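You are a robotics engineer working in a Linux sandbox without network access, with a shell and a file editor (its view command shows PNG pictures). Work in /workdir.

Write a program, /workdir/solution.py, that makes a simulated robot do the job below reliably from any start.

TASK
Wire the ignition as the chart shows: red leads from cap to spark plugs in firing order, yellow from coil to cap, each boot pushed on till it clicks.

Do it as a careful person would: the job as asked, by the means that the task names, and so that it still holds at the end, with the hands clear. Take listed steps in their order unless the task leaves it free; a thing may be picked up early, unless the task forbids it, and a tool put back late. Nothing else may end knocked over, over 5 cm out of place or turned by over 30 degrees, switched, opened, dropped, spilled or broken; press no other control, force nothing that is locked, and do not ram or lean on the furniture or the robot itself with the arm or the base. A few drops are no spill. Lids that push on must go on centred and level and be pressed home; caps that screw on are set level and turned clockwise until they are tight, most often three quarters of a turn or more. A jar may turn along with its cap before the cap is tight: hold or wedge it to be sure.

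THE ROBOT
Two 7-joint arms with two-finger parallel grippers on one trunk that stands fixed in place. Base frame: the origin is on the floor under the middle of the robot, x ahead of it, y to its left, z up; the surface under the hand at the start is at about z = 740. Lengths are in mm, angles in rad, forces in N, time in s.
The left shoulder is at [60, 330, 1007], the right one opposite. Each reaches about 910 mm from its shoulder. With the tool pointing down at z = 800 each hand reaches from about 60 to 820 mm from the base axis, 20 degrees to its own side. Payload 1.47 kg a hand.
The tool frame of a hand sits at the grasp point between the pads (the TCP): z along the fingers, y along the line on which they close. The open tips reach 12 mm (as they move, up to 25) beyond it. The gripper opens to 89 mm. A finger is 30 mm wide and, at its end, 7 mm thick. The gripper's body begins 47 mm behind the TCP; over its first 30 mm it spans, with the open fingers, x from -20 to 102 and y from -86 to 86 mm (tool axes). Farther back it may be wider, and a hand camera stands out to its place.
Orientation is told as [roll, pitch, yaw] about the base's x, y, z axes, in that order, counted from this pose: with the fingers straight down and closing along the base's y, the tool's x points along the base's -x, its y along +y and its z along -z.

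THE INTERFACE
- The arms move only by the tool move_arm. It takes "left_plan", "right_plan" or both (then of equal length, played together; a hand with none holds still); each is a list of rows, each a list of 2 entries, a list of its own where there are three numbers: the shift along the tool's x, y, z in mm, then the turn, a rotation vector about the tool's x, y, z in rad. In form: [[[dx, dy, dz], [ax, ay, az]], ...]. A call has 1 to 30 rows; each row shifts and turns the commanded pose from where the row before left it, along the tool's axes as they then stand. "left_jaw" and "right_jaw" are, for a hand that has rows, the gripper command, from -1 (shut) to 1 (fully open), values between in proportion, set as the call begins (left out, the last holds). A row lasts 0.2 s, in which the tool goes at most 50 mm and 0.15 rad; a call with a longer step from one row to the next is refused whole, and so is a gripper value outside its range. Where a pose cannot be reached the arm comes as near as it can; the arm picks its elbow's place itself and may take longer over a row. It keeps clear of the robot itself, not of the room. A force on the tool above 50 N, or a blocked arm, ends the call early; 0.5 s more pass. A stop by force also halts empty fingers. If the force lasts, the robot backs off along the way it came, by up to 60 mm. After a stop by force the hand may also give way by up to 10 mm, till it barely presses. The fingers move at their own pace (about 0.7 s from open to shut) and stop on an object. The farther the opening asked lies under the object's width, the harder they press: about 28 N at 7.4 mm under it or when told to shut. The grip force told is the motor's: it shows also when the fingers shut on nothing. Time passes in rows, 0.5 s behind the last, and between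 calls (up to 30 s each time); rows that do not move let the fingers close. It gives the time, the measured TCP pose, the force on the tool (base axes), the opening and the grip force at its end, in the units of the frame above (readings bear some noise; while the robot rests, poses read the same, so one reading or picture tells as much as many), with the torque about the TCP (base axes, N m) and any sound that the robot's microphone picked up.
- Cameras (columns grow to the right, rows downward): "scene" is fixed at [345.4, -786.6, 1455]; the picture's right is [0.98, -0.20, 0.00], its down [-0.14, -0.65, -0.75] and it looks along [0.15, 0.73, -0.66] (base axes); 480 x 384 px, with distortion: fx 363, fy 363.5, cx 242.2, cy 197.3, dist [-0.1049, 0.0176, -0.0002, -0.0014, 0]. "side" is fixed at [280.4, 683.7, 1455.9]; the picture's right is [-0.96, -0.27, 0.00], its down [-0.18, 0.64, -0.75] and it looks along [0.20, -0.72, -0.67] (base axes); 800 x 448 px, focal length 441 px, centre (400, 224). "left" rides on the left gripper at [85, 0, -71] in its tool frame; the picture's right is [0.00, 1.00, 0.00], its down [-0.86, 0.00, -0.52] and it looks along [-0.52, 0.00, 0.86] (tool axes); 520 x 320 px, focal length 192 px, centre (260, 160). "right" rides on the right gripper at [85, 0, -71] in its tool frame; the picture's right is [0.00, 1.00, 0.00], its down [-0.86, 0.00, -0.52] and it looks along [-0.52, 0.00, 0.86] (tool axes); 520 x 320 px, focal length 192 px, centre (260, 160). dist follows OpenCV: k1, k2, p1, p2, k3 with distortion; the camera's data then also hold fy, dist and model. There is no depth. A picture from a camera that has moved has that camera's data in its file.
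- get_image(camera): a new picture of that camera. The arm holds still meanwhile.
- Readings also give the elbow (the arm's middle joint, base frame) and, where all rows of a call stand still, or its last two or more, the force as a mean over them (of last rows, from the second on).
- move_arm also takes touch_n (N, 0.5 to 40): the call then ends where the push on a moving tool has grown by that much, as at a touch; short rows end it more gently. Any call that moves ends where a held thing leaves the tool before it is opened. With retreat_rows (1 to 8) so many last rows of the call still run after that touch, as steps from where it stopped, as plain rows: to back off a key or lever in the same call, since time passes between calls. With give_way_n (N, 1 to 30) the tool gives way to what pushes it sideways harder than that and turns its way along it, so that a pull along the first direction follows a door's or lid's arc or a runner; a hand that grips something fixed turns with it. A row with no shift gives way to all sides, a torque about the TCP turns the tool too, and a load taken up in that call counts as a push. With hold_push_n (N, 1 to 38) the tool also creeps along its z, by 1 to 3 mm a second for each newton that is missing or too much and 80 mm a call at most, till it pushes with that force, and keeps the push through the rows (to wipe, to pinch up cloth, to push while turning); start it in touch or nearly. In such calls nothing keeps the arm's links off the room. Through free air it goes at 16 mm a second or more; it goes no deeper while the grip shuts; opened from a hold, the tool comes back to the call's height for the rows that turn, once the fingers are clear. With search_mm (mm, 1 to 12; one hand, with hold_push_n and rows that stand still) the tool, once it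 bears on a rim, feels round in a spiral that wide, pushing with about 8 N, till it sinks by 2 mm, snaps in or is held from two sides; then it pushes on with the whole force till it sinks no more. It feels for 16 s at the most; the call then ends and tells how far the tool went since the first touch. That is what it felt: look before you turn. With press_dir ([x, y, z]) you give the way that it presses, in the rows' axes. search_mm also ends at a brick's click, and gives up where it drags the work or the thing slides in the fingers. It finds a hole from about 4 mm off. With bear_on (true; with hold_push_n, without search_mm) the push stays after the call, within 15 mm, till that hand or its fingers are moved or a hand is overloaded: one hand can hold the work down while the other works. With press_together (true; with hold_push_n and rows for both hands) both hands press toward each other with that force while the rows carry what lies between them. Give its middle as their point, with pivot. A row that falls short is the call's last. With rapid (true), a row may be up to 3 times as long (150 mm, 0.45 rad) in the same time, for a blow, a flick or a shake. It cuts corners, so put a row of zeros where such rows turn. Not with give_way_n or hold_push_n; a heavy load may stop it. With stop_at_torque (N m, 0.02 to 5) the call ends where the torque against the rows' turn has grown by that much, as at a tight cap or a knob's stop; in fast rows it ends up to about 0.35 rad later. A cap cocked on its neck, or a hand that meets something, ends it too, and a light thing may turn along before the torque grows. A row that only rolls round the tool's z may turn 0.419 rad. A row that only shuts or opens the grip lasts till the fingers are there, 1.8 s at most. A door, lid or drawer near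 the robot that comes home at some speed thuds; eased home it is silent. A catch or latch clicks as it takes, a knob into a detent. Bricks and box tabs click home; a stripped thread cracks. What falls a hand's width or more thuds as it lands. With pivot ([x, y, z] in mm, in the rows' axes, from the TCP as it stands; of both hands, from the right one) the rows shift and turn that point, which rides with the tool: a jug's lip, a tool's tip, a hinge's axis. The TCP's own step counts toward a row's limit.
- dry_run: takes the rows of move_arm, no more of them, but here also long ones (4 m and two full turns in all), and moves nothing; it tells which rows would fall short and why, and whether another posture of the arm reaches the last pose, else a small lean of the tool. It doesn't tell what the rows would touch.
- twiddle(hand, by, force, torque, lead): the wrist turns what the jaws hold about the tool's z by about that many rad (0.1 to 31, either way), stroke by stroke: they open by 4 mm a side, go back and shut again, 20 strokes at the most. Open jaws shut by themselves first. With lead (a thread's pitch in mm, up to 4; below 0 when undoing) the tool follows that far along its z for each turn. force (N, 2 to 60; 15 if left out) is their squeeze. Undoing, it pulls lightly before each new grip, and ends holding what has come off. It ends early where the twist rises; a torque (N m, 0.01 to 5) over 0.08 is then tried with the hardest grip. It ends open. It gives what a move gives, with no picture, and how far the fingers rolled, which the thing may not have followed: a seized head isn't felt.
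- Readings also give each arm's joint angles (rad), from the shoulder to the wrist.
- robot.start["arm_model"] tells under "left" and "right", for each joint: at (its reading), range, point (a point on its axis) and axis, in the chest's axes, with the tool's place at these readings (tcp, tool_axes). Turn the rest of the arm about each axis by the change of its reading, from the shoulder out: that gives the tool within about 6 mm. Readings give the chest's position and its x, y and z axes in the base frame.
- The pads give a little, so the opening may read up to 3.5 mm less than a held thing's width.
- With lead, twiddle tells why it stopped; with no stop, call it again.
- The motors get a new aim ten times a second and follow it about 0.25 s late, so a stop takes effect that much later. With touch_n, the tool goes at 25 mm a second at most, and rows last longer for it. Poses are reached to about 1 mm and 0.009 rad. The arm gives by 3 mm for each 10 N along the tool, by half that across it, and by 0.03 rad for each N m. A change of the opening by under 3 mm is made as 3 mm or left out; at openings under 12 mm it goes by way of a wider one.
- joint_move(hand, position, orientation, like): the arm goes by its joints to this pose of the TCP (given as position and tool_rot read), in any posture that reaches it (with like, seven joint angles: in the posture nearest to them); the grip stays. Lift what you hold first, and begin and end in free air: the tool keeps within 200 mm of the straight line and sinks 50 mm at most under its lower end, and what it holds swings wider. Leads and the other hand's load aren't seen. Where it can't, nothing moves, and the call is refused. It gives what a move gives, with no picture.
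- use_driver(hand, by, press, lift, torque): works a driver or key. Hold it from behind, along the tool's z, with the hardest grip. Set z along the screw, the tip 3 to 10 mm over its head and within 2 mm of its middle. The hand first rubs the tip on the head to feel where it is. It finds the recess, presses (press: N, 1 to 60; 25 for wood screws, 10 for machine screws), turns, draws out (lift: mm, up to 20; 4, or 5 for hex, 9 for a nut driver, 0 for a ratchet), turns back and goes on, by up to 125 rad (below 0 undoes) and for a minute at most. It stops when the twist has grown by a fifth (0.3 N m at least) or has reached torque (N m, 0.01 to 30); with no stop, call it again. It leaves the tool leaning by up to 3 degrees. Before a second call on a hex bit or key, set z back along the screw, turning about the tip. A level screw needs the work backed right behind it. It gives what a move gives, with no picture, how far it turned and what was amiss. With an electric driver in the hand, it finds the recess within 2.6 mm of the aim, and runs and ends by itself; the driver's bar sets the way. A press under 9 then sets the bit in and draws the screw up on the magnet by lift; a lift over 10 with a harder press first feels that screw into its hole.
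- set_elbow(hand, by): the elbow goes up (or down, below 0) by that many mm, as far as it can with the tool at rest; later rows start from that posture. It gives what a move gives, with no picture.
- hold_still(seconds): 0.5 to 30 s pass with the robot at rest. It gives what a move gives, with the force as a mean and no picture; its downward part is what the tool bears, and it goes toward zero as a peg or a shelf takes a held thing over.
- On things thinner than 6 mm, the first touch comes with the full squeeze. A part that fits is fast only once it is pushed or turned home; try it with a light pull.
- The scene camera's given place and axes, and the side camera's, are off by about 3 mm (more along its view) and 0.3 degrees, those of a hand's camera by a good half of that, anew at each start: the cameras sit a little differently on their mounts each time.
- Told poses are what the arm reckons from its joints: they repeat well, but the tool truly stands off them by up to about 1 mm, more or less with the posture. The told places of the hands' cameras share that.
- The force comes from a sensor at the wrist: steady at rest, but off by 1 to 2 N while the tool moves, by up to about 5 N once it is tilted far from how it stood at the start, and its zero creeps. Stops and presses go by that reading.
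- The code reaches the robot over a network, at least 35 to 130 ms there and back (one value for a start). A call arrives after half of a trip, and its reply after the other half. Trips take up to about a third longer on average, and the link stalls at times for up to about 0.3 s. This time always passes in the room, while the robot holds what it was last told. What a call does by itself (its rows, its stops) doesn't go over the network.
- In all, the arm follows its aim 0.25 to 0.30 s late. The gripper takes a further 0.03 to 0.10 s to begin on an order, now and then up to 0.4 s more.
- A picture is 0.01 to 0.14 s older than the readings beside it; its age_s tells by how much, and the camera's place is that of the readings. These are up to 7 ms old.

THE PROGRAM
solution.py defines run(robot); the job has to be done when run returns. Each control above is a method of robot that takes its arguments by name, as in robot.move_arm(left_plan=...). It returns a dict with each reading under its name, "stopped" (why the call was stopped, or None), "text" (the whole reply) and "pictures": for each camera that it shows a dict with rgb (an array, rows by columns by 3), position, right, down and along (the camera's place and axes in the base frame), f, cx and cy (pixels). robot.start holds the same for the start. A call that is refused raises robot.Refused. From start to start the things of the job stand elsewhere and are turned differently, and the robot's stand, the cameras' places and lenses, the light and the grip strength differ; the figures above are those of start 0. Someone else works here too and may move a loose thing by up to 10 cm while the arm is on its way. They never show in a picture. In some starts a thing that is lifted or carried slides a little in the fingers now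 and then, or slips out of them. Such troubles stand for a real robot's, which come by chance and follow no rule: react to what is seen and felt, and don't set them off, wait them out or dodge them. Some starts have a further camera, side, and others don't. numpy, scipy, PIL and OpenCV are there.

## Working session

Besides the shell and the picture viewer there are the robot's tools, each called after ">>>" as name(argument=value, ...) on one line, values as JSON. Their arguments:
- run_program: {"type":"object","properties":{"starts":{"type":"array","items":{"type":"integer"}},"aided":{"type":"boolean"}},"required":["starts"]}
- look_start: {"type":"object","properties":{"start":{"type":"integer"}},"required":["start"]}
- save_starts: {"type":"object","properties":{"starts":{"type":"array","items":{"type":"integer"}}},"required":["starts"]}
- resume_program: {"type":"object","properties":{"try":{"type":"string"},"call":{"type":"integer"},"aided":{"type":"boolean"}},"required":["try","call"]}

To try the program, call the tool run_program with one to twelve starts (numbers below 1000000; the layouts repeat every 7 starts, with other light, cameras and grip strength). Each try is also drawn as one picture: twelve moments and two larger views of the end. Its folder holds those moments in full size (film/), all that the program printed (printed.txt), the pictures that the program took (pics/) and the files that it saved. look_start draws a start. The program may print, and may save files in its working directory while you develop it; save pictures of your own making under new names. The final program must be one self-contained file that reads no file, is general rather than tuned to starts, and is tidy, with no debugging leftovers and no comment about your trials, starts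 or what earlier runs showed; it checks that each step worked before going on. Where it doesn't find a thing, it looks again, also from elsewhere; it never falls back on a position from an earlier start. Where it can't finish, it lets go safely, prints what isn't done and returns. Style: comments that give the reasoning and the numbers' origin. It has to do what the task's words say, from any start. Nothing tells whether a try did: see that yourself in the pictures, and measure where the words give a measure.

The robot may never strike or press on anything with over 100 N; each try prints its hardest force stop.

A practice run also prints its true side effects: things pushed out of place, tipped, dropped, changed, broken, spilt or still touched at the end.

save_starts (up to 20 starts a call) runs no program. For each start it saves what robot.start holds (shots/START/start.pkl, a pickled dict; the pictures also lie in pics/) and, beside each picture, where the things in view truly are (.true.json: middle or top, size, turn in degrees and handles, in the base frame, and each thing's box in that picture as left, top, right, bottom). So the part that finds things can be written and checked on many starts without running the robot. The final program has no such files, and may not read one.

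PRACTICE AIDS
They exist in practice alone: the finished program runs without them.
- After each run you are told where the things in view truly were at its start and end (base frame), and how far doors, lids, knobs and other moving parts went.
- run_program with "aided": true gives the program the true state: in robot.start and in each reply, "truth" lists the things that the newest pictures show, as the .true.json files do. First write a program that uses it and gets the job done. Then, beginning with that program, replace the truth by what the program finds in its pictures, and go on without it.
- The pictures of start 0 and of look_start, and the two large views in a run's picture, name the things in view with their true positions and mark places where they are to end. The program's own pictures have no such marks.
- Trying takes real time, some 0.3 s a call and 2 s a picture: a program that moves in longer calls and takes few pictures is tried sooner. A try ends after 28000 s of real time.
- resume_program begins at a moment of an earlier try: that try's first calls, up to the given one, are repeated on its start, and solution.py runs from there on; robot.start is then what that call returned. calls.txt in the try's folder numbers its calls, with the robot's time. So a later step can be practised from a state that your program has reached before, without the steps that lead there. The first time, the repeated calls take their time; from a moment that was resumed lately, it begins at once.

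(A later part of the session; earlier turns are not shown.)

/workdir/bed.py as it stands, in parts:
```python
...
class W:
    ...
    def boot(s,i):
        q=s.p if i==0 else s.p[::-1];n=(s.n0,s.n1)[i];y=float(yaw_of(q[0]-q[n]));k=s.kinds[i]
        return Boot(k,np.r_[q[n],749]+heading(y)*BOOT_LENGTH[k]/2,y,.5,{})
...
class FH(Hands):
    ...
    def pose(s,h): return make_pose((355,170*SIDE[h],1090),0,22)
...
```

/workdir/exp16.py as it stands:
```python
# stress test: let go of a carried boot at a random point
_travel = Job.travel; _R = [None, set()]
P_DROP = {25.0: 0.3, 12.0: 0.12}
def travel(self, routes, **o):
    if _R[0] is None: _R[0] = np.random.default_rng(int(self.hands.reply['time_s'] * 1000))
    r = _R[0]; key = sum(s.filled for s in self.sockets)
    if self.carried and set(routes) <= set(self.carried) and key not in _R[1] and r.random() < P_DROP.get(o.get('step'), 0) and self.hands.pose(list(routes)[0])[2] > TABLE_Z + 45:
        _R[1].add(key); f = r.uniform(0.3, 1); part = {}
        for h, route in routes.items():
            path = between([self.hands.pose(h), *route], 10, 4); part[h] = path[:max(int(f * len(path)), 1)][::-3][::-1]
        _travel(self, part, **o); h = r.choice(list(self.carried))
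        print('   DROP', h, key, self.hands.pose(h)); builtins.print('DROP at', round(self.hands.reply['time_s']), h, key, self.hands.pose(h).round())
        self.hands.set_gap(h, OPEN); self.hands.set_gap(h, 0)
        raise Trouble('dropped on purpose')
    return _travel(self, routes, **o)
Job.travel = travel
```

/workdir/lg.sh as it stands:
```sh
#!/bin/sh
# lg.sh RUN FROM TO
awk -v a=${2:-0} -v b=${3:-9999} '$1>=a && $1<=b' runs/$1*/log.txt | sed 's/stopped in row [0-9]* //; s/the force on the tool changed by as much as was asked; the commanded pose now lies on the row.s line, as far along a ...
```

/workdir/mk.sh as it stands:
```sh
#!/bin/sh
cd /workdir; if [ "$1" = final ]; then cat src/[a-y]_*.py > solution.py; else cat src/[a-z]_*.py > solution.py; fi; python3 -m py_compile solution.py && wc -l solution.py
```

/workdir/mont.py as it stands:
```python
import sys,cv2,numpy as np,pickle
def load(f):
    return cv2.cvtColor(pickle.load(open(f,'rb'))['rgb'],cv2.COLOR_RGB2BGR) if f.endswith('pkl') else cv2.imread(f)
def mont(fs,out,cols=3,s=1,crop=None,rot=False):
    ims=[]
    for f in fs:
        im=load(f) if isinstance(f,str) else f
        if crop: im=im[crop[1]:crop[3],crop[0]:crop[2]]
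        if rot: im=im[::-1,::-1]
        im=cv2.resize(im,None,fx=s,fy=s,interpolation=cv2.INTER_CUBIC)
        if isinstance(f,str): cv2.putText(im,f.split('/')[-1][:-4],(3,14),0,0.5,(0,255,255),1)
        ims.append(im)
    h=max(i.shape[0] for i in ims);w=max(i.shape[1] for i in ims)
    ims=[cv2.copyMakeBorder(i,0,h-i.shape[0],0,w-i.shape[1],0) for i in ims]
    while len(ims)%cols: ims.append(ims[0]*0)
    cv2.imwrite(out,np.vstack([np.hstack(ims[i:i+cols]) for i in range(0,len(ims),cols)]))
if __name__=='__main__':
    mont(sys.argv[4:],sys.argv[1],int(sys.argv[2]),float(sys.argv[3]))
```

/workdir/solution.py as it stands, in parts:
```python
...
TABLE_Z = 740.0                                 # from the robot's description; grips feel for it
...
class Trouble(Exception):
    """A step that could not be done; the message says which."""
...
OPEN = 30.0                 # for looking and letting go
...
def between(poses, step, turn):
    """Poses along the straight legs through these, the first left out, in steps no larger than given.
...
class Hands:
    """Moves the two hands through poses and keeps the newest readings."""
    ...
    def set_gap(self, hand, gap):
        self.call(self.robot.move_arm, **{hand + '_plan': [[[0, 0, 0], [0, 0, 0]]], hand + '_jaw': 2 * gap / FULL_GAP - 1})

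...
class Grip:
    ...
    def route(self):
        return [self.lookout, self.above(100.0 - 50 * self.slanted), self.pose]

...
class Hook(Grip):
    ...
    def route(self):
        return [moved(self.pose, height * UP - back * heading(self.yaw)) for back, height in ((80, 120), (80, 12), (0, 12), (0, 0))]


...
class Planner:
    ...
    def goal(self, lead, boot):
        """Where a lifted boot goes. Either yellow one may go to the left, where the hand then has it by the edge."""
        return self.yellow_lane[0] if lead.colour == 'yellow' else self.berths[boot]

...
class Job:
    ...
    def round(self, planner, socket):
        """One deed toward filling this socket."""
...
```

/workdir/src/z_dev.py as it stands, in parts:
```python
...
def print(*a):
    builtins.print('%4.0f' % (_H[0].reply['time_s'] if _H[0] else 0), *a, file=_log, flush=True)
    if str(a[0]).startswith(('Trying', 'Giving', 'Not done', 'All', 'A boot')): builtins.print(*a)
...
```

```bash
cd /workdir && cat >> src/z_dev.py <<'E'
def _wrap_move(kind):
    f = getattr(Job, kind)
    def g(self, hand, grip, lead, route):
        print(kind, hand, lead.colour, 'by', grip.boot and grip.boot.kind, 'raised' * grip.raised, grip.spot[:2].round(), round(grip.yaw), grip.lean, route[-1][:4].round())
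        return f(self, hand, grip, lead, route)
    setattr(Job, kind, g)
for _k in ('drag', 'lift', 'rake'): _wrap_move(_k)
_plug = Job.plug
def plug(self, lead, tasks):
    print('plug', [(hand, goal.name, grip.boot.middle.round().tolist(), round(grip.yaw)) for hand, (grip, goal) in tasks.items()])
    return _plug(self, lead, tasks)
Job.plug = plug
_tb = Job.take_back
def take_back(self, planner, socket):
    print('take back', socket.name); return _tb(self, planner, socket)
Job.take_back = take_back
_move = Hands.move
def move(self, hand, *poses, **o):
    ok = _move(self, hand, *poses, **o)
    if o.get('step') == 5.0 and poses[-1][2] > TABLE_Z + 45: print('   sunk, to go', (poses[-1] - self.pose(hand))[:3], self.reply[hand + '_wrist_force'])
    elif o.get('touch_n') and self.reply['stopped'] and np.linalg.norm((poses[-1] - self.pose(hand))[:3]) > 5: print('   touch', hand, self.pose(hand), 'goal', poses[-1], self.reply[hand + '_wrist_force'])
    return ok
Hands.move = move
E
./mk.sh && python3 -m pyflakes solution.py 2>/dev/null | head; sed -n 1,200p bed.py | head -120
```

```text
1670 solution.py
import dev
from dev import *
import sys,builtins
from scipy.linalg import solveh_banded
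DS=8.;BT=3;BN=3;MT=.7;EI=float(os.environ.get('EI',600))
class W:
    """rod with Coulomb friction (IRLS); boots roll sideways"""
    def __init__(s,col,a,b,rng):
        s.col=col;s.kinds=['short','long' if col=='red' else 'short']
        s.n0,s.n1=5,(8 if col=='red' else 5);N=int(round(CABLE_LENGTH[col]/DS))+s.n0+s.n1+1
        d=unit(np.array(b,float)-a);t=(np.arange(N)-N/2)*DS
        s.p=(np.array(a)+b)/2+t[:,None]*d+(3*np.sin(t/45+rng.uniform(0,6)))[:,None]*[d[1],-d[0]];s.seat=[None,None]
        D=np.diff(np.eye(N),2,axis=0);k=np.full(N-2,EI);k[:s.n0]*=50;k[-s.n1:]*=50;s.K=np.kron(D.T@(k[:,None]*D),np.eye(2))
    def boot(s,i):
        q=s.p if i==0 else s.p[::-1];n=(s.n0,s.n1)[i];y=float(yaw_of(q[0]-q[n]));k=s.kinds[i]
        return Boot(k,np.r_[q[n],749]+heading(y)*BOOT_LENGTH[k]/2,y,.5,{})
    def step(s,idx,tg):
        N=len(s.p);old=s.p.copy();p=s.p.copy()
        fixed=[j for e,js in((0,[0,4]),(1,[N-1,N-5])) if s.seat[e] for j in js]
        isb=np.zeros(N,bool);isb[:s.n0]=True;isb[-s.n1:]=True
        for it in range(3):
            u=unit(np.diff(p,axis=0));t=np.vstack([u,u[-1:]]);n=t[:,::-1]*[-1,1]
            d=np.maximum(np.linalg.norm(p-old,axis=1),0.15) if it else np.full(N,1.5)
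            wt=np.where(isb,BT,1)*MT/d;wn=np.where(isb,BN,1)/d;ref=old.copy()
            for ii,r in((idx,tg),(fixed,old[fixed])): wt[ii]=wn[ii]=1e6;ref[ii]=r
            B=wt[:,None,None]*t[:,:,None]*t[:,None]+wn[:,None,None]*n[:,:,None]*n[:,None]
            H=s.K.copy().reshape(N,2,N,2);I=np.arange(N);H[I,:,I,:]+=B;g=np.einsum('nij,nj->ni',B,ref)
            U=1e5*u[:,:,None]*u[:,None];a,b=I[:-1],I[1:]
            H[a,:,a,:]+=U;H[b,:,b,:]+=U;H[a,:,b,:]-=U;H[b,:,a,:]-=U;g[1:]+=1e5*DS*u;g[:-1]-=1e5*DS*u
            H=H.reshape(2*N,2*N);p=solveh_banded(np.array([np.r_[np.diag(H,-k),np.zeros(k)] for k in range(6)]),g.ravel(),lower=True).reshape(N,2)
        p[:,0]=np.where(abs(p[:,1]+50)<262,np.minimum(p[:,0],640),p[:,0]);s.p=p
    def rad(s):
        r=np.full(len(s.p),4.5);r[:s.n0]=r[-s.n1:]=9;return r
    def shove(s,old,free,done=()):
        for o in s.world:
            if o is s or o in done or any(o.seat): continue
            D=np.linalg.norm(s.p[:,None]-o.p[None],axis=2);pen=s.rad()[:,None]+o.rad()-D
            if pen.max()<=0: continue
            D0=np.linalg.norm(old[:,None]-o.p[None],axis=2);over=(D0<.5*(s.rad()[:,None]+o.rad())+.8).any(1)
            over=np.convolve(over,np.ones(9),'same')>0;pen[over|free]=0
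            pen[((s.p-old)[:,None]*(o.p[None]-old[:,None])).sum(-1)<=0]=0
            js=[];tg=[]
            while pen.max()>.3:
                i,j=np.unravel_index(np.argmax(pen),pen.shape);t=unit(o.p[min(j+1,len(o.p)-1)]-o.p[max(j-1,0)]);n=t[::-1]*[-1,1]
                n=n*np.sign(n@(o.p[j]-old[i]));js.append(j);tg.append(o.p[j]+n*max(s.rad()[i]+o.rad()[j]-n@(o.p[j]-s.p[i]),0)*min(1,pen[i,j]/2));pen[:,max(j-6,0):j+7]=0
            if js: q=o.p.copy();o.step(js,np.array(tg));o.shove(q,np.zeros(len(q),bool),done+(s,))
    def drag(s,spot,legs,release=True,lift=9):
        N=len(s.p);i=int(np.clip(np.argmin(np.linalg.norm(s.p-spot[:2],axis=1)),1,N-2));idx=[i-1,i+1];p0=s.p[idx]-spot[:2];cur=np.r_[spot[:2],0]
        for leg in legs:
            for q in np.linspace(cur,leg,int(max(np.linalg.norm(leg[:2]-cur[:2])/4,abs(leg[2]-cur[2])/3))+2)[1:]:
                a=np.radians(q[2]);old=s.p;s.step(idx,q[:2]+p0@np.array([[np.cos(a),np.sin(a)],[-np.sin(a),np.cos(a)]]));s.shove(old,abs(np.arange(N)-i)<lift)
            cur=leg
        for _ in range(4*release): s.step([],np.zeros((0,2)))
REAL=[[(526,305,530,-227),(548,152,433,-368),(324,315,314,-218),(379,132,373,-401),(611,302,545,-65)],[(526,354,562,-177),(380,127,399,-408),(320,304,324,-228),(630,281,488,-230),(502,201,541,-171)],[(363,165,361,-370),(337,333,317,-201),(384,290,439,-241),(449,138,556,-375),(574,263,471,-96)],[(318,272,322,-260),(464,250,463,-283),(385,170,369,-362),(572,163,554,-370),(517,111,539,-262)],[(574,300,456,-215),(404,106,427,-426),(343,382,338,-147),(404,272,558,-234),(465,230,581,-120)],[(320,187,329,-346),(415,176,436,-355),(372,163,365,-369),(448,125,598,-381),(496,296,596,-61)],[(397,168,400,-361),(375,304,322,-225),(554,118,521,-410),(425,294,421,-238),(570,329,624,-39)]]
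def world(seed):
    r=np.random.default_rng(seed);U=r.uniform
    if seed<7: E=REAL[seed]
    else:
        E=[]
        for (x0,x1),(y0,y1),an,h in(((318,350),(-80,120),4,265),((360,415),(-160,-90),4,265),((410,545),(-90,90),16,265),((480,565),(-145,30),17,265),((520,600),(-80,145),18,187)):
            while 1:
                c=np.array([U(x0,x1),U(y0,y1)]);d=heading(90+U(-an,an))[:2]*h;e=(*(c+d),*(c-d))
                if min(e[0],e[2])>312 and max(e[0],e[2])<630 and all(abs(e[i]-o[i])>20 or abs(e[i+1]-o[i+1])>60 for o in E for i in(0,2)):break
            E.append(e)
    ws=[W('red' if i<4 else 'yellow',e[:2],e[2:],r) for i,e in enumerate(E)]
    for w in ws:w.world=ws
    return ws
class FS:
    table=(290,-640,536);far=768
    def __init__(s,loops): s.t=cKDTree(np.vstack(loops+[np.full((1,2),1e4)]))
    def sample(s,P):
        r=(s.t.query(P[...,:2],distance_upper_bound=6)[0]<5)*1.;return {'red':r,'yellow':r*0,'dark':r*0}
import pickle
ST=pickle.load(open(sorted(glob.glob('/workdir/shots/*/start.pkl'))[0],'rb'))
class FH(Hands):
    def __init__(s):
        super().__init__(type('R',(),{'start':dict(ST)}))
        for h in SIDE: s.reply[h+'_joint angles']=s.arms[h].postures(s.pose(h))[3]
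    def pose(s,h): return make_pose((355,170*SIDE[h],1090),0,22)
    def take_posture(s,*a): pass
    def move_both(s,*a,**k): return True
def pic(ws,txt):
    im=np.full((170,520,3),200,'u1');px=lambda p:(int((570-p[1])/2.4),int((690-p[0])/2.4))
    cv2.line(im,px((290,600)),px((290,-700)),(0,0,0))
    for lo,hi in Panel.SOLIDS: cv2.rectangle(im,px(lo[:2]+[560,25]),px(hi[:2]+[560,25]),(120,120,120),-1)
    for w in ws:
        cv2.polylines(im,[np.array([px(p) for p in w.p])],False,(0,0,220) if w.col=='red' else (0,180,220),2)
        for i in(0,1): b=w.boot(i);cv2.line(im,px(b.rear),px(b.mouth),(40,40,40),6)
    cv2.putText(im,txt,(5,12),0,.4,(0,0,0));return im
TROUBLE=int(os.environ.get('TR',0))
def play(seed,verbose=False):
    ws=world(seed);J=Job(type('R',(),{'start':ST}));J.hands=FH();P=J.panel=Panel(560,25,0,740,22);J.sockets=P.sockets();J.table=FS.table
    log=[];ims=[];dev.print=lambda *a:log.append(' '.join(map(str,a)));rng=np.random.default_rng(seed+99)
    def survey():
        former=J.leads;J.leads=[];loops=[]
        for w in ws:
            if all(w.seat): loops.append(w.p);continue
            path=np.c_[w.p,np.full(len(w.p),745)][w.n0:-w.n1];fr=[i for i in(0,1) if not w.seat[i]]
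            l=Lead(w.col,[w.boot(i) for i in fr],path[::-1] if fr==[1] else path,1.,w.seat[0] or w.seat[1]);l.w=w;l.fr=fr;J.leads.append(l)
        if verbose and not(log and log[-1].startswith('Trying again: the lead') and log[-2].startswith('Trying')): ims.append(pic(ws,log[-1][:80] if log else ''))
        if any(not 292<w.boot(i).middle[0] or abs(w.boot(i).middle[1]+50)>605 for w in ws for i in(0,1)): raise RuntimeError('OFF EDGE')
        return Planner(FS(loops),J.leads,P,J.sockets)
    def trouble(l):
        if TROUBLE and l.anchor is None and rng.random()<.05:
            d=heading(rng.uniform(0,360))[:2]*rng.uniform(50,100)
            if 315<(l.w.p+d)[:,0].min() and (l.w.p+d)[:,0].max()<630 and (l.w.p+d)[:,1].max()<520: l.w.p=l.w.p+d;raise Trouble('moved')
    def drag(h,g,l,route):
        trouble(l);legs=[np.r_[g.spot[:2]+(r-g.pose)[:2],r[3]-g.yaw] for r in route[1:3]]
        if TROUBLE and rng.random()<.04:
            f=rng.uniform(0,1);legs=[np.r_[g.spot[:2],0]*(1-f)+legs[-1]*f]
        l.w.drag(g.spot,legs)
    def plug(l,tasks):
        if len(tasks)==2:
            for g,s in tasks.values(): s.filled=True
            l.w.seat=[s,s];return
        (g,s),=tasks.values()
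        trouble(l);t=float(wrap(-g.yaw));goal=np.r_[s.tip[:2]-[70+27,0],t];f=1
        if TROUBLE and rng.random()<.1:
            f=rng.uniform(.2,1);l.w.drag(g.spot,[np.r_[g.spot[:2],0]*(1-f)+goal*f],lift=28);raise Trouble('slipped')
        l.w.drag(g.spot,[goal,np.r_[s.tip[:2]-[7,0],t]],False,28);s.filled=True;l.w.seat[l.fr[l.boots.index(g.boot)]]=s
```

```bash
cd /workdir && cat > exp20.py <<'E'

# stress test: let go of a lifted lead at a random point
_la = Job.lay_anew; _N = [0]
def lay_anew(self, hand, route):
    r = np.random.default_rng(int(self.hands.reply['time_s'] * 1000))
    if _N[0] < 2 and r.random() < 0.35:
        _N[0] += 1
        path = between([self.hands.pose(hand), *route], 18, 7); path = path[:max(int(r.uniform(0.05, 0.9) * len(path)), 2)]
        self.hands.move(hand, *path, step=19.0)
        print('   DROP lift', hand, self.hands.pose(hand)); builtins.print('DROP in lift at', round(self.hands.reply['time_s']), hand, self.hands.pose(hand).round())
        self.hands.set_gap(hand, OPEN); self.hands.set_gap(hand, 0)
        raise Trouble('dropped on purpose')
    return _la(self, hand, route)
Job.lay_anew = lay_anew
E
sed -i 's/P_DROP = {25.0: 0.3, 12.0: 0.12}/P_DROP = {25.0: 0.2, 12.0: 0.1}/' exp16.py
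cat src/[a-z]_*.py exp16.py exp20.py > solution.py && python3 -c "import solution" && (timeout 500 python3 bed.py 0 7 2>&1 | tail -9 | cut -c1-150)
```

```text
drag/lift/rake/back 0/0/0/0 0/0/0/0 0/0/0/0 0/0/0/0 0/0/0/0 0/0/0/0 0/0/0/0
[]
```

>>> run_program(starts=[0,1,2,3,4,5,6], aided=true)

```text
start 0: the program ran to its end; ended at 532 s after 293 calls; force stops 0; side effects: ig lead0 a on the floor; ig lead0 b on the floor; ig lead3 a on the floor; ig lead3 b on the floor; picture: runs/033_start0/film.png
truly, at the start (base frame, mm): red plug lead middle [321.0, 55.0, 745.0]; short boot middle [326.0, 315.0, 750.0], turned 179.0 degrees; long boot middle [315.0, -214.0, 749.0], turned -1.0 degrees; red plug lead middle [376.0, -128.0, 745.0]; short boot middle [380.0, 132.0, 750.0], turned 179.0 degrees; long boot middle [372.0, -397.0, 749.0], turned -1.0 degrees; red plug lead middle [530.0, 45.0, 745.0]; short boot middle [528.0, 305.0, 750.0], turned 179.0 degrees; long boot middle [529.0, -225.0, 749.0], turned 0.0 degrees; red plug lead middle [489.0, -101.0, 745.0]; short boot middle [549.0, 151.0, 750.0], turned -29.0 degrees; long boot middle [432.0, -364.0, 749.0], turned 168.0 degrees; yellow coil lead middle [579.0, 119.0, 745.0]; short boot middle [613.0, 301.0, 750.0], turned -9.0 degrees; short boot middle [546.0, -63.0, 750.0], turned 167.0 degrees
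truly, at the end (base frame, mm): red plug lead middle [182.0, -411.0, 5.0]; short boot middle [356.0, -242.0, 10.0], turned -27.0 degrees; long boot middle [-67.0, -469.0, 9.0], turned 88.0 degrees; red plug lead middle [436.0, -33.0, 774.0]; short boot middle [570.0, 60.0, 809.0], turned 69.0 degrees; long boot middle [559.0, -146.0, 802.0], turned -91.0 degrees; red plug lead middle [443.0, -122.0, 769.0]; short boot middle [570.0, 11.0, 789.0], turned 89.0 degrees; long boot middle [559.0, -258.0, 802.0], turned 93.0 degrees; red plug lead middle [216.0, 113.0, 38.0]; short boot middle [73.0, 319.0, 13.0], turned -167.0 degrees; long boot middle [422.0, -41.0, 9.0], turned 66.0 degrees; yellow coil lead middle [529.0, 436.0, 745.0]; short boot middle [349.0, 479.0, 750.0], turned 62.0 degrees; short boot middle [708.0, 393.0, 750.0], turned -104.0 degrees; black pulley middle [455.0, 845.0, 753.0], turned -90.0 degrees
DROP in lift at 216 left [ 458. -216. 1224.   91.   -0.  -55.]
Trying again: dropped on purpose
DROP at 413 right 3 [ 416. -315.  881.  -62.   30.    0.]
Trying again: dropped on purpose
DROP in lift at 445 right [ 460.   43. 1286.    5.   30.   -4.]
Trying again: dropped on purpose
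Trying again: the lead for the cap tower for plug 3 is not to be seen
Trying again: the lead for the cap tower for plug 3 is not to be seen
Trying again: the lead for the cap tower for plug 3 is not to be seen
Trying again: the lead for the cap tower for plug 3 is not to be seen
Trying again: the lead for the cap tower for plug 3 is not to be seen
Trying again: the lead for the cap tower for plug 3 is not to be seen
Trying again: the lead for the cap tower for plug 3 is not to be seen
Giving up: the lead for the cap tower for plug 3 is not to be seen
Not done: no boot on the cap tower for plug 3
Not done: no boot on the plug 3
Not done: no boot on the cap tower for plug 1
Not done: no boot on the plug 1
Not done: no boot on the coil
Not done: no boot on the cap's middle tower

start 1: the program ran to its end; ended at 689 s after 343 calls; force stops 0; side effects: none; picture: runs/033_start1/film.png
truly, at the start (base frame, mm): red plug lead middle [321.0, 43.0, 745.0]; short boot middle [320.0, 303.0, 750.0], turned 180.0 degrees; long boot middle [322.0, -226.0, 749.0], turned 0.0 degrees; red plug lead middle [388.0, -134.0, 745.0]; short boot middle [379.0, 126.0, 750.0], turned -178.0 degrees; long boot middle [397.0, -403.0, 749.0], turned 2.0 degrees; red plug lead middle [547.0, 92.0, 745.0]; short boot middle [527.0, 352.0, 750.0], turned -178.0 degrees; long boot middle [560.0, -176.0, 749.0], turned -3.0 degrees; red plug lead middle [542.0, 34.0, 747.0]; short boot middle [629.0, 278.0, 750.0], turned 157.0 degrees; long boot middle [486.0, -229.0, 749.0], turned -8.0 degrees; yellow coil lead middle [522.0, 15.0, 748.0]; short boot middle [502.0, 199.0, 750.0], turned -174.0 degrees; short boot middle [539.0, -169.0, 750.0], turned -1.0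 degrees
truly, at the end (base frame, mm): red plug lead middle [434.0, -41.0, 775.0]; short boot middle [569.0, 60.0, 808.0], turned 20.0 degrees; long boot middle [559.0, -146.0, 802.0], turned -93.0 degrees; red plug lead middle [397.0, -148.0, 745.0]; short boot middle [408.0, 112.0, 751.0], turned -161.0 degrees; long boot middle [409.0, -416.0, 749.0], turned 0.0 degrees; red plug lead middle [443.0, -121.0, 768.0]; short boot middle [570.0, 11.0, 788.0], turned 89.0 degrees; long boot middle [558.0, -258.0, 802.0], turned 90.0 degrees; red plug lead middle [407.0, -134.0, 755.0]; short boot middle [428.0, 123.0, 750.0], turned -10.0 degrees; long boot middle [426.0, -401.0, 749.0], turned -169.0 degrees; yellow coil lead middle [531.0, 427.0, 748.0]; short boot middle [353.0, 478.0, 749.0], turned -104.0 degrees; short boot middle [711.0, 384.0, 750.0], turned 75.0 degrees; friction plate middle [406.0, -879.0, 757.0], turned -67.0 degrees
DROP in lift at 52 left [ 461.  132. 1282.  120.   -1.  -40.]
Trying again: dropped on purpose
DROP in lift at 163 right [ 416. -139. 1145.  -89.   -0.   37.]
Trying again: dropped on purpose
DROP at 530 right 3 [ 440. -147.  832.    1.   30.    0.]
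Trying again: dropped on purpose
Trying again: the lead for the cap tower for plug 3 cannot be gripped
Trying again: the lead for the cap tower for plug 3 cannot be gripped
Trying again: the lead for the cap tower for plug 3 cannot be gripped
Trying again: the lead for the cap tower for plug 3 cannot be gripped
Trying again: the lead for the cap tower for plug 3 cannot be gripped
Trying again: the lead for the cap tower for plug 3 cannot be gripped
Trying again: the lead for the cap tower for plug 3 cannot be gripped
Giving up: the lead for the cap tower for plug 3 cannot be gripped
Not done: no boot on the cap tower for plug 3
Not done: no boot on the plug 3
Not done: no boot on the cap tower for plug 1
Not done: no boot on the plug 1
Not done: no boot on the coil
Not done: no boot on the cap's middle tower

start 2: the program ran to its end; ended at 1389 s after 765 calls; force stops 0; side effects: ig lead coil a on the floor; ig lead coil b on the floor; picture: runs/033_start2/film.png
truly, at the start (base frame, mm): red plug lead middle [330.0, 72.0, 745.0]; short boot middle [339.0, 332.0, 750.0], turned 178.0 degrees; long boot middle [321.0, -197.0, 749.0], turned -2.0 degrees; red plug lead middle [364.0, -95.0, 745.0]; short boot middle [364.0, 165.0, 750.0], turned 180.0 degrees; long boot middle [364.0, -364.0, 749.0], turned 0.0 degrees; red plug lead middle [413.0, 31.0, 745.0]; short boot middle [386.0, 289.0, 750.0], turned -174.0 degrees; long boot middle [441.0, -237.0, 749.0], turned 6.0 degrees; red plug lead middle [537.0, -104.0, 747.0]; short boot middle [451.0, 139.0, 750.0], turned -141.0 degrees; long boot middle [557.0, -368.0, 749.0], turned -5.0 degrees; yellow coil lead middle [531.0, 82.0, 745.0]; short boot middle [575.0, 262.0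, 750.0], turned 168.0 degrees; short boot middle [473.0, -93.0, 750.0], turned -21.0 degrees
truly, at the end (base frame, mm): red plug lead middle [432.0, -13.0, 808.0]; short boot middle [570.0, 39.0, 859.0], turned 102.0 degrees; long boot middle [559.0, -90.0, 801.0], turned 88.0 degrees; red plug lead middle [435.0, -93.0, 788.0]; short boot middle [570.0, -10.0, 837.0], turned 63.0 degrees; long boot middle [559.0, -202.0, 802.0], turned -93.0 degrees; red plug lead middle [436.0, -37.0, 779.0]; short boot middle [570.0, 60.0, 809.0], turned 93.0 degrees; long boot middle [558.0, -146.0, 802.0], turned 90.0 degrees; red plug lead middle [443.0, -117.0, 767.0]; short boot middle [570.0, 11.0, 788.0], turned 85.0 degrees; long boot middle [559.0, -258.0, 802.0], turned 116.0 degrees; yellow coil lead middle [105.0, 331.0, 29.0]; short boot middle [-17.0, 196.0, 40.0], turned 29.0 degrees; short boot middle [229.0, 466.0, 10.0], turned -39.0 degrees; black pulley middle [455.0, 845.0, 753.0], turned -90.0 degrees
DROP in lift at 45 left [560. 237. 858.  79.   0.  -7.]
Trying again: dropped on purpose
DROP at 346 left 0 [471.  59. 890.  64.  30.   7.]
Trying again: dropped on purpose
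DROP at 403 right 1 [ 448. -313.  889.  -27.   30.    0.]
Trying again: dropped on purpose
DROP at 628 right 3 [ 437. -147.  852.    0.   30.    0.]
Trying again: dropped on purpose
DROP at 817 right 5 [ 436. -203.  852.    0.   30.   -0.]
Trying again: dropped on purpose
DROP at 841 right 4 [501. -10. 857.  -0.  30.  -0.]
Trying again: dropped on purpose
DROP in lift at 873 right [ 368.  -35. 1186.   90.    0.  -55.]
Trying again: dropped on purpose
DROP at 1130 right 7 [ 362. -251.  891.  -64.   30.    0.]
Trying again: dropped on purpose
DROP at 1355 right 8 [389. -41. 908. -60.  15.  -0.]
Trying again: dropped on purpose
Trying again: the lead for the coil is not to be seen
Trying again: the lead for the coil is not to be seen
Trying again: the lead for the coil is not to be seen
Trying again: the lead for the coil is not to be seen
Trying again: the lead for the coil is not to be seen
Trying again: the lead for the coil is not to be seen
Giving up: the lead for the coil is not to be seen
Not done: no boot on the coil
Not done: no boot on the cap's middle tower

start 3: the program ran to its end; ended at 596 s after 293 calls; force stops 0; side effects: none; picture: runs/033_start3/film.png
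truly, at the start (base frame, mm): red plug lead middle [319.0, 9.0, 745.0]; short boot middle [317.0, 269.0, 750.0], turned -180.0 degrees; long boot middle [321.0, -260.0, 749.0], turned 1.0 degrees; red plug lead middle [375.0, -91.0, 745.0]; short boot middle [384.0, 169.0, 750.0], turned 178.0 degrees; long boot middle [367.0, -360.0, 749.0], turned -2.0 degrees; red plug lead middle [562.0, -98.0, 745.0]; short boot middle [571.0, 162.0, 750.0], turned 178.0 degrees; long boot middle [552.0, -367.0, 749.0], turned -4.0 degrees; red plug lead middle [461.0, -13.0, 745.0]; short boot middle [463.0, 247.0, 750.0], turned 180.0 degrees; long boot middle [461.0, -282.0, 749.0], turned 0.0 degrees; yellow coil lead middle [529.0, -76.0, 745.0]; short boot middle [516.0, 109.0, 750.0], turned 7.0 degrees; short boot middle [537.0, -261.0, 750.0], turned 5.0 degrees
truly, at the end (base frame, mm): red plug lead middle [333.0, -135.0, 745.0]; short boot middle [334.0, 125.0, 750.0], turned 180.0 degrees; long boot middle [334.0, -404.0, 749.0], turned 1.0 degrees; red plug lead middle [381.0, -143.0, 745.0]; short boot middle [381.0, 117.0, 750.0], turned 179.0 degrees; long boot middle [381.0, -412.0, 749.0], turned 0.0 degrees; red plug lead middle [404.0, -94.0, 754.0]; short boot middle [564.0, 15.0, 784.0], turned 58.0 degrees; long boot middle [449.0, -305.0, 752.0], turned 30.0 degrees; red plug lead middle [426.0, -134.0, 745.0]; short boot middle [424.0, 126.0, 750.0], turned 179.0 degrees; long boot middle [426.0, -403.0, 749.0], turned -161.0 degrees; yellow coil lead middle [533.0, 430.0, 745.0]; short boot middle [354.0, 475.0, 750.0], turned 77.0 degrees; short boot middle [713.0, 386.0, 750.0], turned 81.0 degrees; black pulley middle [455.0, 845.0, 753.0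], turned -90.0 degrees
DROP at 359 left 0 [476.  52. 890.  56.  30.   9.]
Trying again: dropped on purpose
DROP in lift at 396 right [ 469. -328.  906.  -90.   -0.   11.]
Trying again: dropped on purpose
DROP at 497 right 1 [ 441. -258.  842.    0.   30.    0.]
Trying again: dropped on purpose
Trying again: the boot did not come off the cap tower for plug 4
Trying again: the boot did not come off the cap tower for plug 4
Trying again: the boot did not come off the cap tower for plug 4
Trying again: the boot did not come off the cap tower for plug 4
Trying again: the boot on the cap tower for plug 4 is out of reach
Trying again: the boot on the cap tower for plug 4 is out of reach
Giving up: the boot on the cap tower for plug 4 is out of reach
Not done: no boot on the plug 4
Not done: no boot on the cap tower for plug 2
Not done: no boot on the plug 2
Not done: no boot on the cap tower for plug 3
Not done: no boot on the plug 3
Not done: no boot on the cap tower for plug 1
Not done: no boot on the plug 1
Not done: no boot on the coil
Not done: no boot on the cap's middle tower

start 4: the program ran to its end; ended at 926 s after 476 calls; force stops 0; side effects: none; picture: runs/033_start4/film.png
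truly, at the start (base frame, mm): red plug lead middle [341.0, 123.0, 745.0]; short boot middle [344.0, 383.0, 750.0], turned 179.0 degrees; long boot middle [337.0, -146.0, 749.0], turned -1.0 degrees; red plug lead middle [415.0, -154.0, 745.0]; short boot middle [405.0, 106.0, 750.0], turned -178.0 degrees; long boot middle [427.0, -422.0, 749.0], turned 2.0 degrees; red plug lead middle [462.0, 20.0, 747.0]; short boot middle [405.0, 273.0, 749.0], turned 7.0 degrees; long boot middle [556.0, -231.0, 750.0], turned -140.0 degrees; red plug lead middle [532.0, 45.0, 748.0]; short boot middle [575.0, 300.0, 750.0], turned 177.0 degrees; long boot middle [456.0, -213.0, 749.0], turned -20.0 degrees; yellow coil lead middle [536.0, 61.0, 745.0]; short boot middle [466.0, 231.0, 750.0], turned -154.0 degrees; short boot middle [580.0, -118.0, 750.0], turned 9.0 degrees
truly, at the end (base frame, mm): red plug lead middle [433.0, -17.0, 795.0]; short boot middle [570.0, 41.0, 859.0], turned -49.0 degrees; long boot middle [559.0, -90.0, 801.0], turned -92.0 degrees; red plug lead middle [437.0, -94.0, 786.0]; short boot middle [570.0, -11.0, 838.0], turned 85.0 degrees; long boot middle [560.0, -202.0, 802.0], turned -93.0 degrees; red plug lead middle [436.0, -43.0, 773.0]; short boot middle [570.0, 60.0, 809.0], turned -63.0 degrees; long boot middle [560.0, -146.0, 802.0], turned -92.0 degrees; red plug lead middle [443.0, -117.0, 768.0]; short boot middle [569.0, 11.0, 788.0], turned 89.0 degrees; long boot middle [558.0, -258.0, 802.0], turned 93.0 degrees; yellow coil lead middle [465.0, 88.0, 806.0]; short boot middle [564.0, 155.0, 802.0], turned -83.0 degrees; short boot middle [558.0, 25.0, 823.0], turned -111.0 degrees; black pulley middle [455.0, 845.0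, 753.0], turned -90.0 degrees
DROP in lift at 45 left [ 461.  124. 1038.  -63.   -0.   24.]
Trying again: dropped on purpose
DROP in lift at 246 left [556. 272. 840.  89.   0.  -5.]
Trying again: dropped on purpose
DROP at 568 left 4 [467. -11. 882.   0.  30.  -0.]
Trying again: dropped on purpose

start 5: the program ran to its end; ended at 2523 s after 1180 calls; force stops 0; side effects: none; picture: runs/033_start5/film.png
truly, at the start (base frame, mm): red plug lead middle [323.0, -75.0, 745.0]; short boot middle [320.0, 185.0, 750.0], turned -180.0 degrees; long boot middle [327.0, -344.0, 749.0], turned 1.0 degrees; red plug lead middle [367.0, -98.0, 745.0]; short boot middle [372.0, 162.0, 750.0], turned 179.0 degrees; long boot middle [363.0, -367.0, 749.0], turned -1.0 degrees; red plug lead middle [428.0, -84.0, 745.0]; short boot middle [416.0, 175.0, 750.0], turned -175.0 degrees; long boot middle [434.0, -353.0, 749.0], turned 1.0 degrees; red plug lead middle [541.0, -117.0, 745.0]; short boot middle [449.0, 125.0, 749.0], turned -153.0 degrees; long boot middle [595.0, -379.0, 749.0], turned 6.0 degrees; yellow coil lead middle [551.0, 119.0, 745.0]; short boot middle [498.0, 296.0, 750.0], turned -161.0 degrees; short boot middle [595.0, -60.0, 750.0], turned 13.0 degrees
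truly, at the end (base frame, mm): red plug lead middle [430.0, -13.0, 813.0]; short boot middle [570.0, 39.0, 859.0], turned -92.0 degrees; long boot middle [558.0, -90.0, 802.0], turned -87.0 degrees; red plug lead middle [435.0, -93.0, 790.0]; short boot middle [570.0, -10.0, 837.0], turned 69.0 degrees; long boot middle [559.0, -202.0, 802.0], turned -94.0 degrees; red plug lead middle [435.0, -41.0, 779.0]; short boot middle [570.0, 60.0, 809.0], turned 73.0 degrees; long boot middle [560.0, -146.0, 802.0], turned -95.0 degrees; red plug lead middle [441.0, -131.0, 779.0]; short boot middle [570.0, 10.0, 789.0], turned 94.0 degrees; long boot middle [558.0, -258.0, 802.0], turned 88.0 degrees; yellow coil lead middle [367.0, 268.0, 745.0]; short boot middle [384.0, 452.0, 750.0], turned 165.0 degrees; short boot middle [347.0, 84.0, 750.0], turned -4.0 degrees; black pulley middle [455.0, 845.0, 753.0], turned -90.0 degrees
DROP at 267 left 0 [470.  72. 890.  64.  30.   7.]
Trying again: dropped on purpose
DROP at 423 right 1 [ 452. -315.  890.  -19.   30.    0.]
Trying again: dropped on purpose
DROP in lift at 455 right [ 462. -174. 1282.   65.   30.  -33.]
Trying again: dropped on purpose
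Trying again: a finger landed on something
DROP at 704 right 3 [ 438. -147.  851.    1.   30.    0.]
Trying again: dropped on purpose
DROP at 765 left 4 [445.  13. 890.  20.  30.  -0.]
Trying again: dropped on purpose
DROP at 907 right 7 [439. -91. 852.   1.  30.  -0.]
Trying again: dropped on purpose
DROP in lift at 2091 left [ 377.  219. 1263.  -99.   -0.   53.]
Trying again: dropped on purpose
Giving up: too many tries
Not done: no boot on the coil
Not done: no boot on the cap's middle tower

start 6: the program ran to its end; ended at 1112 s after 600 calls; force stops 0; side effects: none; picture: runs/033_start6/film.png
truly, at the start (base frame, mm): red plug lead middle [347.0, 41.0, 745.0]; short boot middle [373.0, 300.0, 750.0], turned 174.0 degrees; long boot middle [321.0, -227.0, 749.0], turned -6.0 degrees; red plug lead middle [397.0, -94.0, 745.0]; short boot middle [395.0, 166.0, 750.0], turned -179.0 degrees; long boot middle [401.0, -363.0, 749.0], turned 1.0 degrees; red plug lead middle [422.0, 29.0, 745.0]; short boot middle [423.0, 289.0, 750.0], turned 180.0 degrees; long boot middle [422.0, -240.0, 749.0], turned 0.0 degrees; red plug lead middle [537.0, -144.0, 745.0]; short boot middle [552.0, 116.0, 750.0], turned 177.0 degrees; long boot middle [523.0, -412.0, 749.0], turned -3.0 degrees; yellow coil lead middle [598.0, 142.0, 745.0]; short boot middle [569.0, 325.0, 750.0], turned 9.0 degrees; short boot middle [626.0, -41.0, 750.0], turned -171.0 degrees
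truly, at the end (base frame, mm): red plug lead middle [432.0, -15.0, 799.0]; short boot middle [570.0, 40.0, 859.0], turned -95.0 degrees; long boot middle [559.0, -90.0, 802.0], turned -91.0 degrees; red plug lead middle [436.0, -93.0, 784.0]; short boot middle [569.0, -11.0, 837.0], turned -61.0 degrees; long boot middle [559.0, -202.0, 802.0], turned -91.0 degrees; red plug lead middle [435.0, -41.0, 774.0]; short boot middle [569.0, 60.0, 809.0], turned 65.0 degrees; long boot middle [559.0, -146.0, 801.0], turned -96.0 degrees; red plug lead middle [443.0, -121.0, 772.0]; short boot middle [569.0, 11.0, 788.0], turned 92.0 degrees; long boot middle [559.0, -258.0, 802.0], turned 89.0 degrees; yellow coil lead middle [466.0, 88.0, 812.0]; short boot middle [564.0, 155.0, 802.0], turned -111.0 degrees; short boot middle [558.0, 25.0, 825.0], turned -66.0 degrees; black pulley middle [455.0, 845.0, 753.0], turned -90.0 degrees
DROP at 320 right 1 [ 439. -259.  861.    0.   30.   -0.]
Trying again: dropped on purpose
DROP in lift at 356 right [ 460. -236. 1266.   90.   30.  -55.]
Trying again: dropped on purpose
DROP in lift at 403 right [ 460. -136. 1281.   72.   -0.  -44.]
Trying again: dropped on purpose
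DROP at 702 left 4 [430.  37. 889.  35.  30.   0.]
Trying again: dropped on purpose
DROP at 975 right 9 [509.   7. 866.   0.  15.  23.]
Trying again: dropped on purpose
```

```bash
cd /workdir; cat sv.py; ./lg.sh 033_start1 515 700 190 | grep -v "held\|joint_move" | head -40
```

```text
import sys,glob
from mont import mont
d=glob.glob(f'runs/{sys.argv[1]}*')[0] if '_' in sys.argv[1] else sorted(glob.glob(f'runs/{sys.argv[1]}*'))[0]
fs=sorted(glob.glob(d+'/s[0-9][0-9].jpg'))
if len(sys.argv)>2: fs=[f for f in fs if int(f[-6:-4]) in eval(sys.argv[2])]
import cv2
mont([cv2.imread(f)[:,30:800] for f in fs],'v/a.png',2 if len(fs)<=8 else 3,1 if len(fs)<=8 else .8)
 518 plug [('right', 'plug 2', [422.0, -353.0, 749.0], -78)]
 530    DROP right 3 [ 439.7 -147.3  832.4    0.6   30.2    0.2]
 531       stop None thud
 532 Trying again: dropped on purpose
 537 SURVEY 15 r-7 S(381,115,93) L(383,-417,-92) | r-6 S(322,115,92) L(338,-417,-89) | r15 L(432,-206,-48) | y1 S(353,478,164)
 537 take back cap tower for plug 2
 537       no reach left [554.  60. 830.   0.  30.   0.] [423. 109. 772.  90.  30.   0.] 0.03
 548    sunk, to go [-0.  -0.9  1.3] [1.2, -0.2, 1.7]
 553       stop None pop
 591    touch right [422.5 110.1 786.5  90.5  30.1  -0.1] goal [423.2 108.7 772.2  90.4  30.    0. ] [-1.1, -0.3, 2.8]
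 598 SURVEY 16 r-6 S(322,114,91) L(337,-419,-88) | r0 L(428,-405,-77) S(428,123,82) | r1 L(411,-419,-86) S(408,113,87) | y2 S(353,477,162)
 605 plug [('left', 'cap tower for plug 2', [322.0, 114.0, 750.0], 91)]
 620    sunk, to go [15.8 -0.2 -0.3] [0.4, 0.4, 0.9]
 625       stop None snap
 631 SURVEY 17 r-8 S(409,112,85) L(412,-420,-87) | r-7 S(428,123,80) L(429,-404,-76) | r4 L(324,-347,-97) | y2 S(352,476,166)
 636 plug [('right', 'plug 2', [324.0, -347.0, 749.0], -97)]
 653    sunk, to go [13.3 -0.6  0.6] [2.6, 1.3, 0.6]
 657       stop None snap
 665 SURVEY 18 r-8 S(409,112,86) L(411,-419,-86) | r-8 S(428,123,78) L(428,-404,-76) | y2 S(352,476,165)
 665 Trying again: the lead for the cap tower for plug 3 cannot be gripped
 668 SURVEY 19 r-7 S(429,123,81) L(428,-403,-77) | r-7 S(409,112,85) L(411,-418,-87) | y1 S(353,477,164)
 668 Trying again: the lead for the cap tower for plug 3 cannot be gripped
 672 SURVEY 20 r-8 S(429,123,80) L(429,-404,-77) | r-7 L(411,-420,-86) S(409,113,85) | y3 S(352,475,168)
 672 Trying again: the lead for the cap tower for plug 3 cannot be gripped
 676 SURVEY 21 r-8 S(409,113,84) L(412,-419,-87) | r-8 S(429,124,80) L(428,-404,-77) | y0 S(353,477,163)
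 676 Trying again: the lead for the cap tower for plug 3 cannot be gripped
 678 SURVEY 22 r-8 S(409,112,84) L(411,-419,-86) | r-7 L(428,-404,-76) S(428,123,81) | y2 S(353,475,167)
 678 Trying again: the lead for the cap tower for plug 3 cannot be gripped
 681 SURVEY 23 r-8 S(429,124,81) L(428,-404,-77) | r-7 L(411,-419,-87) S(409,113,87) | y1 S(352,478,164)
 681 Trying again: the lead for the cap tower for plug 3 cannot be gripped
 684 SURVEY 24 r-8 S(429,123,79) L(429,-404,-76) | r-7 L(412,-420,-85) S(409,113,85) | y2 S(353,475,168)
 684 Trying again: the lead for the cap tower for plug 3 cannot be gripped
 684 Giving up: the lead for the cap tower for plug 3 cannot be gripped
 689 Not done: no boot on the cap tower for plug 3
 689 Not done: no boot on the plug 3
 689 Not done: no boot on the cap tower for plug 1
 689 Not done: no boot on the plug 1
 689 Not done: no boot on the coil
 689 Not done: no boot on the cap's middle tower
```

```bash
cd /workdir && ./lg.sh 033_start3 480 600 190 | grep -v "joint_move" | head -40; echo; ./lg.sh 033_start5 890 1400 150 | grep -v "held\|joint_move" | head -60
```

```text
 485 plug [('right', 'plug 4', [476.0, -417.0, 749.0], -70)]
 497    DROP right 1 [ 441.  -257.6  841.8    0.5   29.9    0. ]
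 498       stop None thud
 500 Trying again: dropped on purpose
 505 SURVEY 17 r-4 S(335,127,89) L(337,-405,-88) | r-4 S(382,118,88) L(384,-413,-89) | r-3 S(425,128,89) L(429,-403,-90) | r11 L(453,-305,-47) | y1 S(354,475,163)
 505 take back cap tower for plug 4
 505       no reach left [556.   3. 807.   0.  30.  25.] [471. 110. 772.  90.  30.   0.] 0.02
 514    sunk, to go [ 3.2  5.1 -4.8] [-0.1, -1.7, -1.5]
 522       stop (right hand): the held thing left the tool; the commanded pose is now the measured one None
 525 Trying again: the boot did not come off the cap tower for plug 4
 529 SURVEY 18 r-5 S(382,118,92) L(382,-413,-87) | r-5 S(334,127,91) L(335,-404,-89) | r-4 S(425,128,90) L(428,-403,-89) | r6 L(451,-306,-47) | y3 S(354,474,167)
 529 take back cap tower for plug 4
 529       no reach left [556.   3. 807.   0.  30.  25.] [471. 110. 772.  90.  30.   0.] 0.02
 538    sunk, to go [ 4.1  1.7 -4.8] [-1.9, 0.8, -2.2]
 543       OFF right [499.  -18.6 920.   -0.1  29.8  24.8] [ 1.2  3.2 -2.5  0.3  0.3  0.3] [2.24, -0.84, -1.56, 2.31, -1.64, 0.65, 1.83] [0.5, 0.1, 0.6]
 543 Trying again: the boot did not come off the cap tower for plug 4
 546 SURVEY 19 r-5 L(337,-405,-88) S(335,127,86) | r-5 L(384,-413,-89) S(381,119,89) | r-4 L(430,-404,-89) S(425,128,91) | r7 L(451,-305,-47) | y1 S(355,475,162)
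 546 take back cap tower for plug 4
 546       no reach left [556.   3. 807.   0.  30.  25.] [471. 110. 772.  90.  30.   0.] 0.02
 546       no reach left [556.   3. 807.   0.  30.  25.] [471. 170. 772.  90.  30.   0.] 0.02
 555    sunk, to go [ 4.   2.1 -3.5] [-2.3, 0.1, -0.8]
 565 Trying again: the boot did not come off the cap tower for plug 4
 569 SURVEY 20 r-6 L(336,-404,-88) S(335,127,90) | r-6 S(382,118,88) L(383,-412,-88) | r-6 S(425,128,90) L(428,-403,-88) | r5 L(451,-306,-46) | y2 S(354,474,165)
 569 take back cap tower for plug 4
 569       no reach left [556.   3. 807.   0.  30.  25.] [471. 110. 772.  90.  30.   0.] 0.03
 569       no reach left [556.   3. 807.   0.  30.  25.] [471. 170. 772.  90.  30.   0.] 0.03
 579    sunk, to go [  7.9   4.1 -11.8] [-2.2, -0.8, 1.6]
 583 Trying again: the boot did not come off the cap tower for plug 4
 586 SURVEY 21 r-6 S(382,119,90) L(383,-413,-90) | r-5 L(337,-405,-89) S(335,127,90) | r-5 S(425,128,90) L(429,-404,-88) | r7 L(453,-306,-46) | y1 S(354,475,164)
 586 take back cap tower for plug 4
 586       no reach left [556.   3. 807.   0.  30.  25.] [471. 110. 772.  90.  30.   0.] 0.02
 586       no reach left [556.   3. 807.   0.  30.  25.] [471. 170. 772.  90.  30.   0.] 0.02
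 586       no reach left [556.   3. 807.   0.  30.  25.] [471. 230. 772.  90.  30.   0.] 0.02
 586       no reach right [556.   3. 807.   0.  30.  25.] [471. 230. 772.  90.  30.   0.] 0.05
 586       no reach left [556.   3. 807.   0.  30.  25.] [470. 290. 772.  90.  30.   0.] 0.02
 586       no reach right [556.   3. 807.   0.  30.  25.] [470. 290. 772.  90.  30.   0.] 0.05
 586 Trying again: the boot on the cap tower for plug 4 is out of reach
 590 SURVEY 22 r-6 S(334,127,88) L(335,-404,-89) | r-5 S(382,118,90) L(382,-414,-89) | r-5 L(427,-404,-87) S(425,128,90) | r6 L(451,-306,-46) | y3 S(354,474,167)
 590 take back cap tower for plug 4
 590       no reach left [556.   3. 807.   0.  30.  25.] [471. 110. 772.  90.  30.   0.] 0.02

 890 SURVEY 29 r14 L(320,-355,-100) | y2 S(351,476,168)
 895 plug [('right', 'plug 1', [320.0, -355.0, 749.0], -100)]
 907    DROP right 7 [439.4 -90.7 852.2   0.5  29.9  -0.1]
 910 Trying again: dropped on purpose
 915 SURVEY 30 y3 S(350,478,164)
 915 take back cap tower for plug 1
 915       no reach left [555.  39. 879.   0.  30.   0.] [423. 109. 772.  90.  30.   0.] 0.03
 926    sunk, to go [-0.7 -0.7 -0.4] [2.4, 3.3, -1.1]
 930       stop None pop
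 974 SURVEY 31 r4 S(400,123,78) L(403,-403,-78) | y2 S(350,477,165)
 978 plug [('left', 'cap tower for plug 1', [400.0, 123.0, 750.0], 78)]
 994    sunk, to go [13.   0.9  1. ] [0.4, -2.0, -1.3]
 998       stop None snap
1005 SURVEY 32 r14 L(385,-370,-84) | y3 S(350,478,165)
1012 plug [('right', 'plug 1', [385.0, -370.0, 749.0], -84)]
1029    sunk, to go [13.  -0.2  0. ] [4.0, 3.8, -2.0]
1032       stop None snap
1039 SURVEY 33 y2 S(351,477,163)
1048 lift left yellow by short  [347. 478.] 163 0.0 [387. 458. 768.  84.]
1096 SURVEY 34 y12 S(357,86,-91) S(386,455,84)
1101 drag left yellow by short raised [357.  82.] -91 0.0 [347.  80. 774. -96.]
1116 SURVEY 35 y4 S(346,81,-98) S(385,449,85)
1121 lift left yellow by short  [385. 453.] 85 0.0 [387. 458. 768.  84.]
1168 SURVEY 36 y4 S(343,88,-98) S(386,455,84)
1173 drag left yellow by short raised [342.  84.] -98 0.0 [347.  80. 774. -96.]
1188 SURVEY 37 y4 S(343,83,-100) S(386,451,85)
1192 drag left yellow by short raised [342.  79.] -100 0.0 [347.  78. 774. -96.]
1207 SURVEY 38 y5 S(346,81,-98) S(386,449,85)
1212 lift left yellow by short  [387. 453.] 85 0.0 [387. 458. 768.  84.]
1259 SURVEY 39 y5 S(347,89,-100) S(386,457,86)
1264 drag right yellow by short raised [346.  86.] -100 0.0 [347.  80. 774. -96.]
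1279 SURVEY 40 y5 S(347,85,-97) S(386,452,83)
1279       no reach right [387. 456. 766.  83.   0.   0.] [387. 458. 768.  84.   0.   0.] 0.01
1283 lift left yellow by short  [387. 456.] -97 0.0 [387. 458. 768. -96.]
1332 SURVEY 41 y4 S(348,83,-98) S(385,451,86)
1332       no reach right [385. 455. 766.  86.   0.   0.] [387. 458. 768.  84.   0.   0.] 0.01
1338 lift left yellow by short  [385. 455.] -94 0.0 [387. 458. 768. -96.]
1386 SURVEY 42 y4 S(343,85,-98) S(385,453,86)
1390 drag right yellow by short raised [342.  81.] -98 0.0 [347.  80. 774. -96.]
```

```bash
cd /workdir && python3 - <<'E'
import cv2
from mont import mont
fs=['runs/033_start1/s16.jpg','runs/033_start1/s18.jpg','runs/033_start3/s17.jpg','runs/033_start3/s22.jpg','runs/033_start5/s35.jpg','runs/033_start5/s38.jpg']
mont([cv2.imread(f)[:,30:800] for f in fs],'v/a.png',2,1)
E
```

```text
(no output)
```

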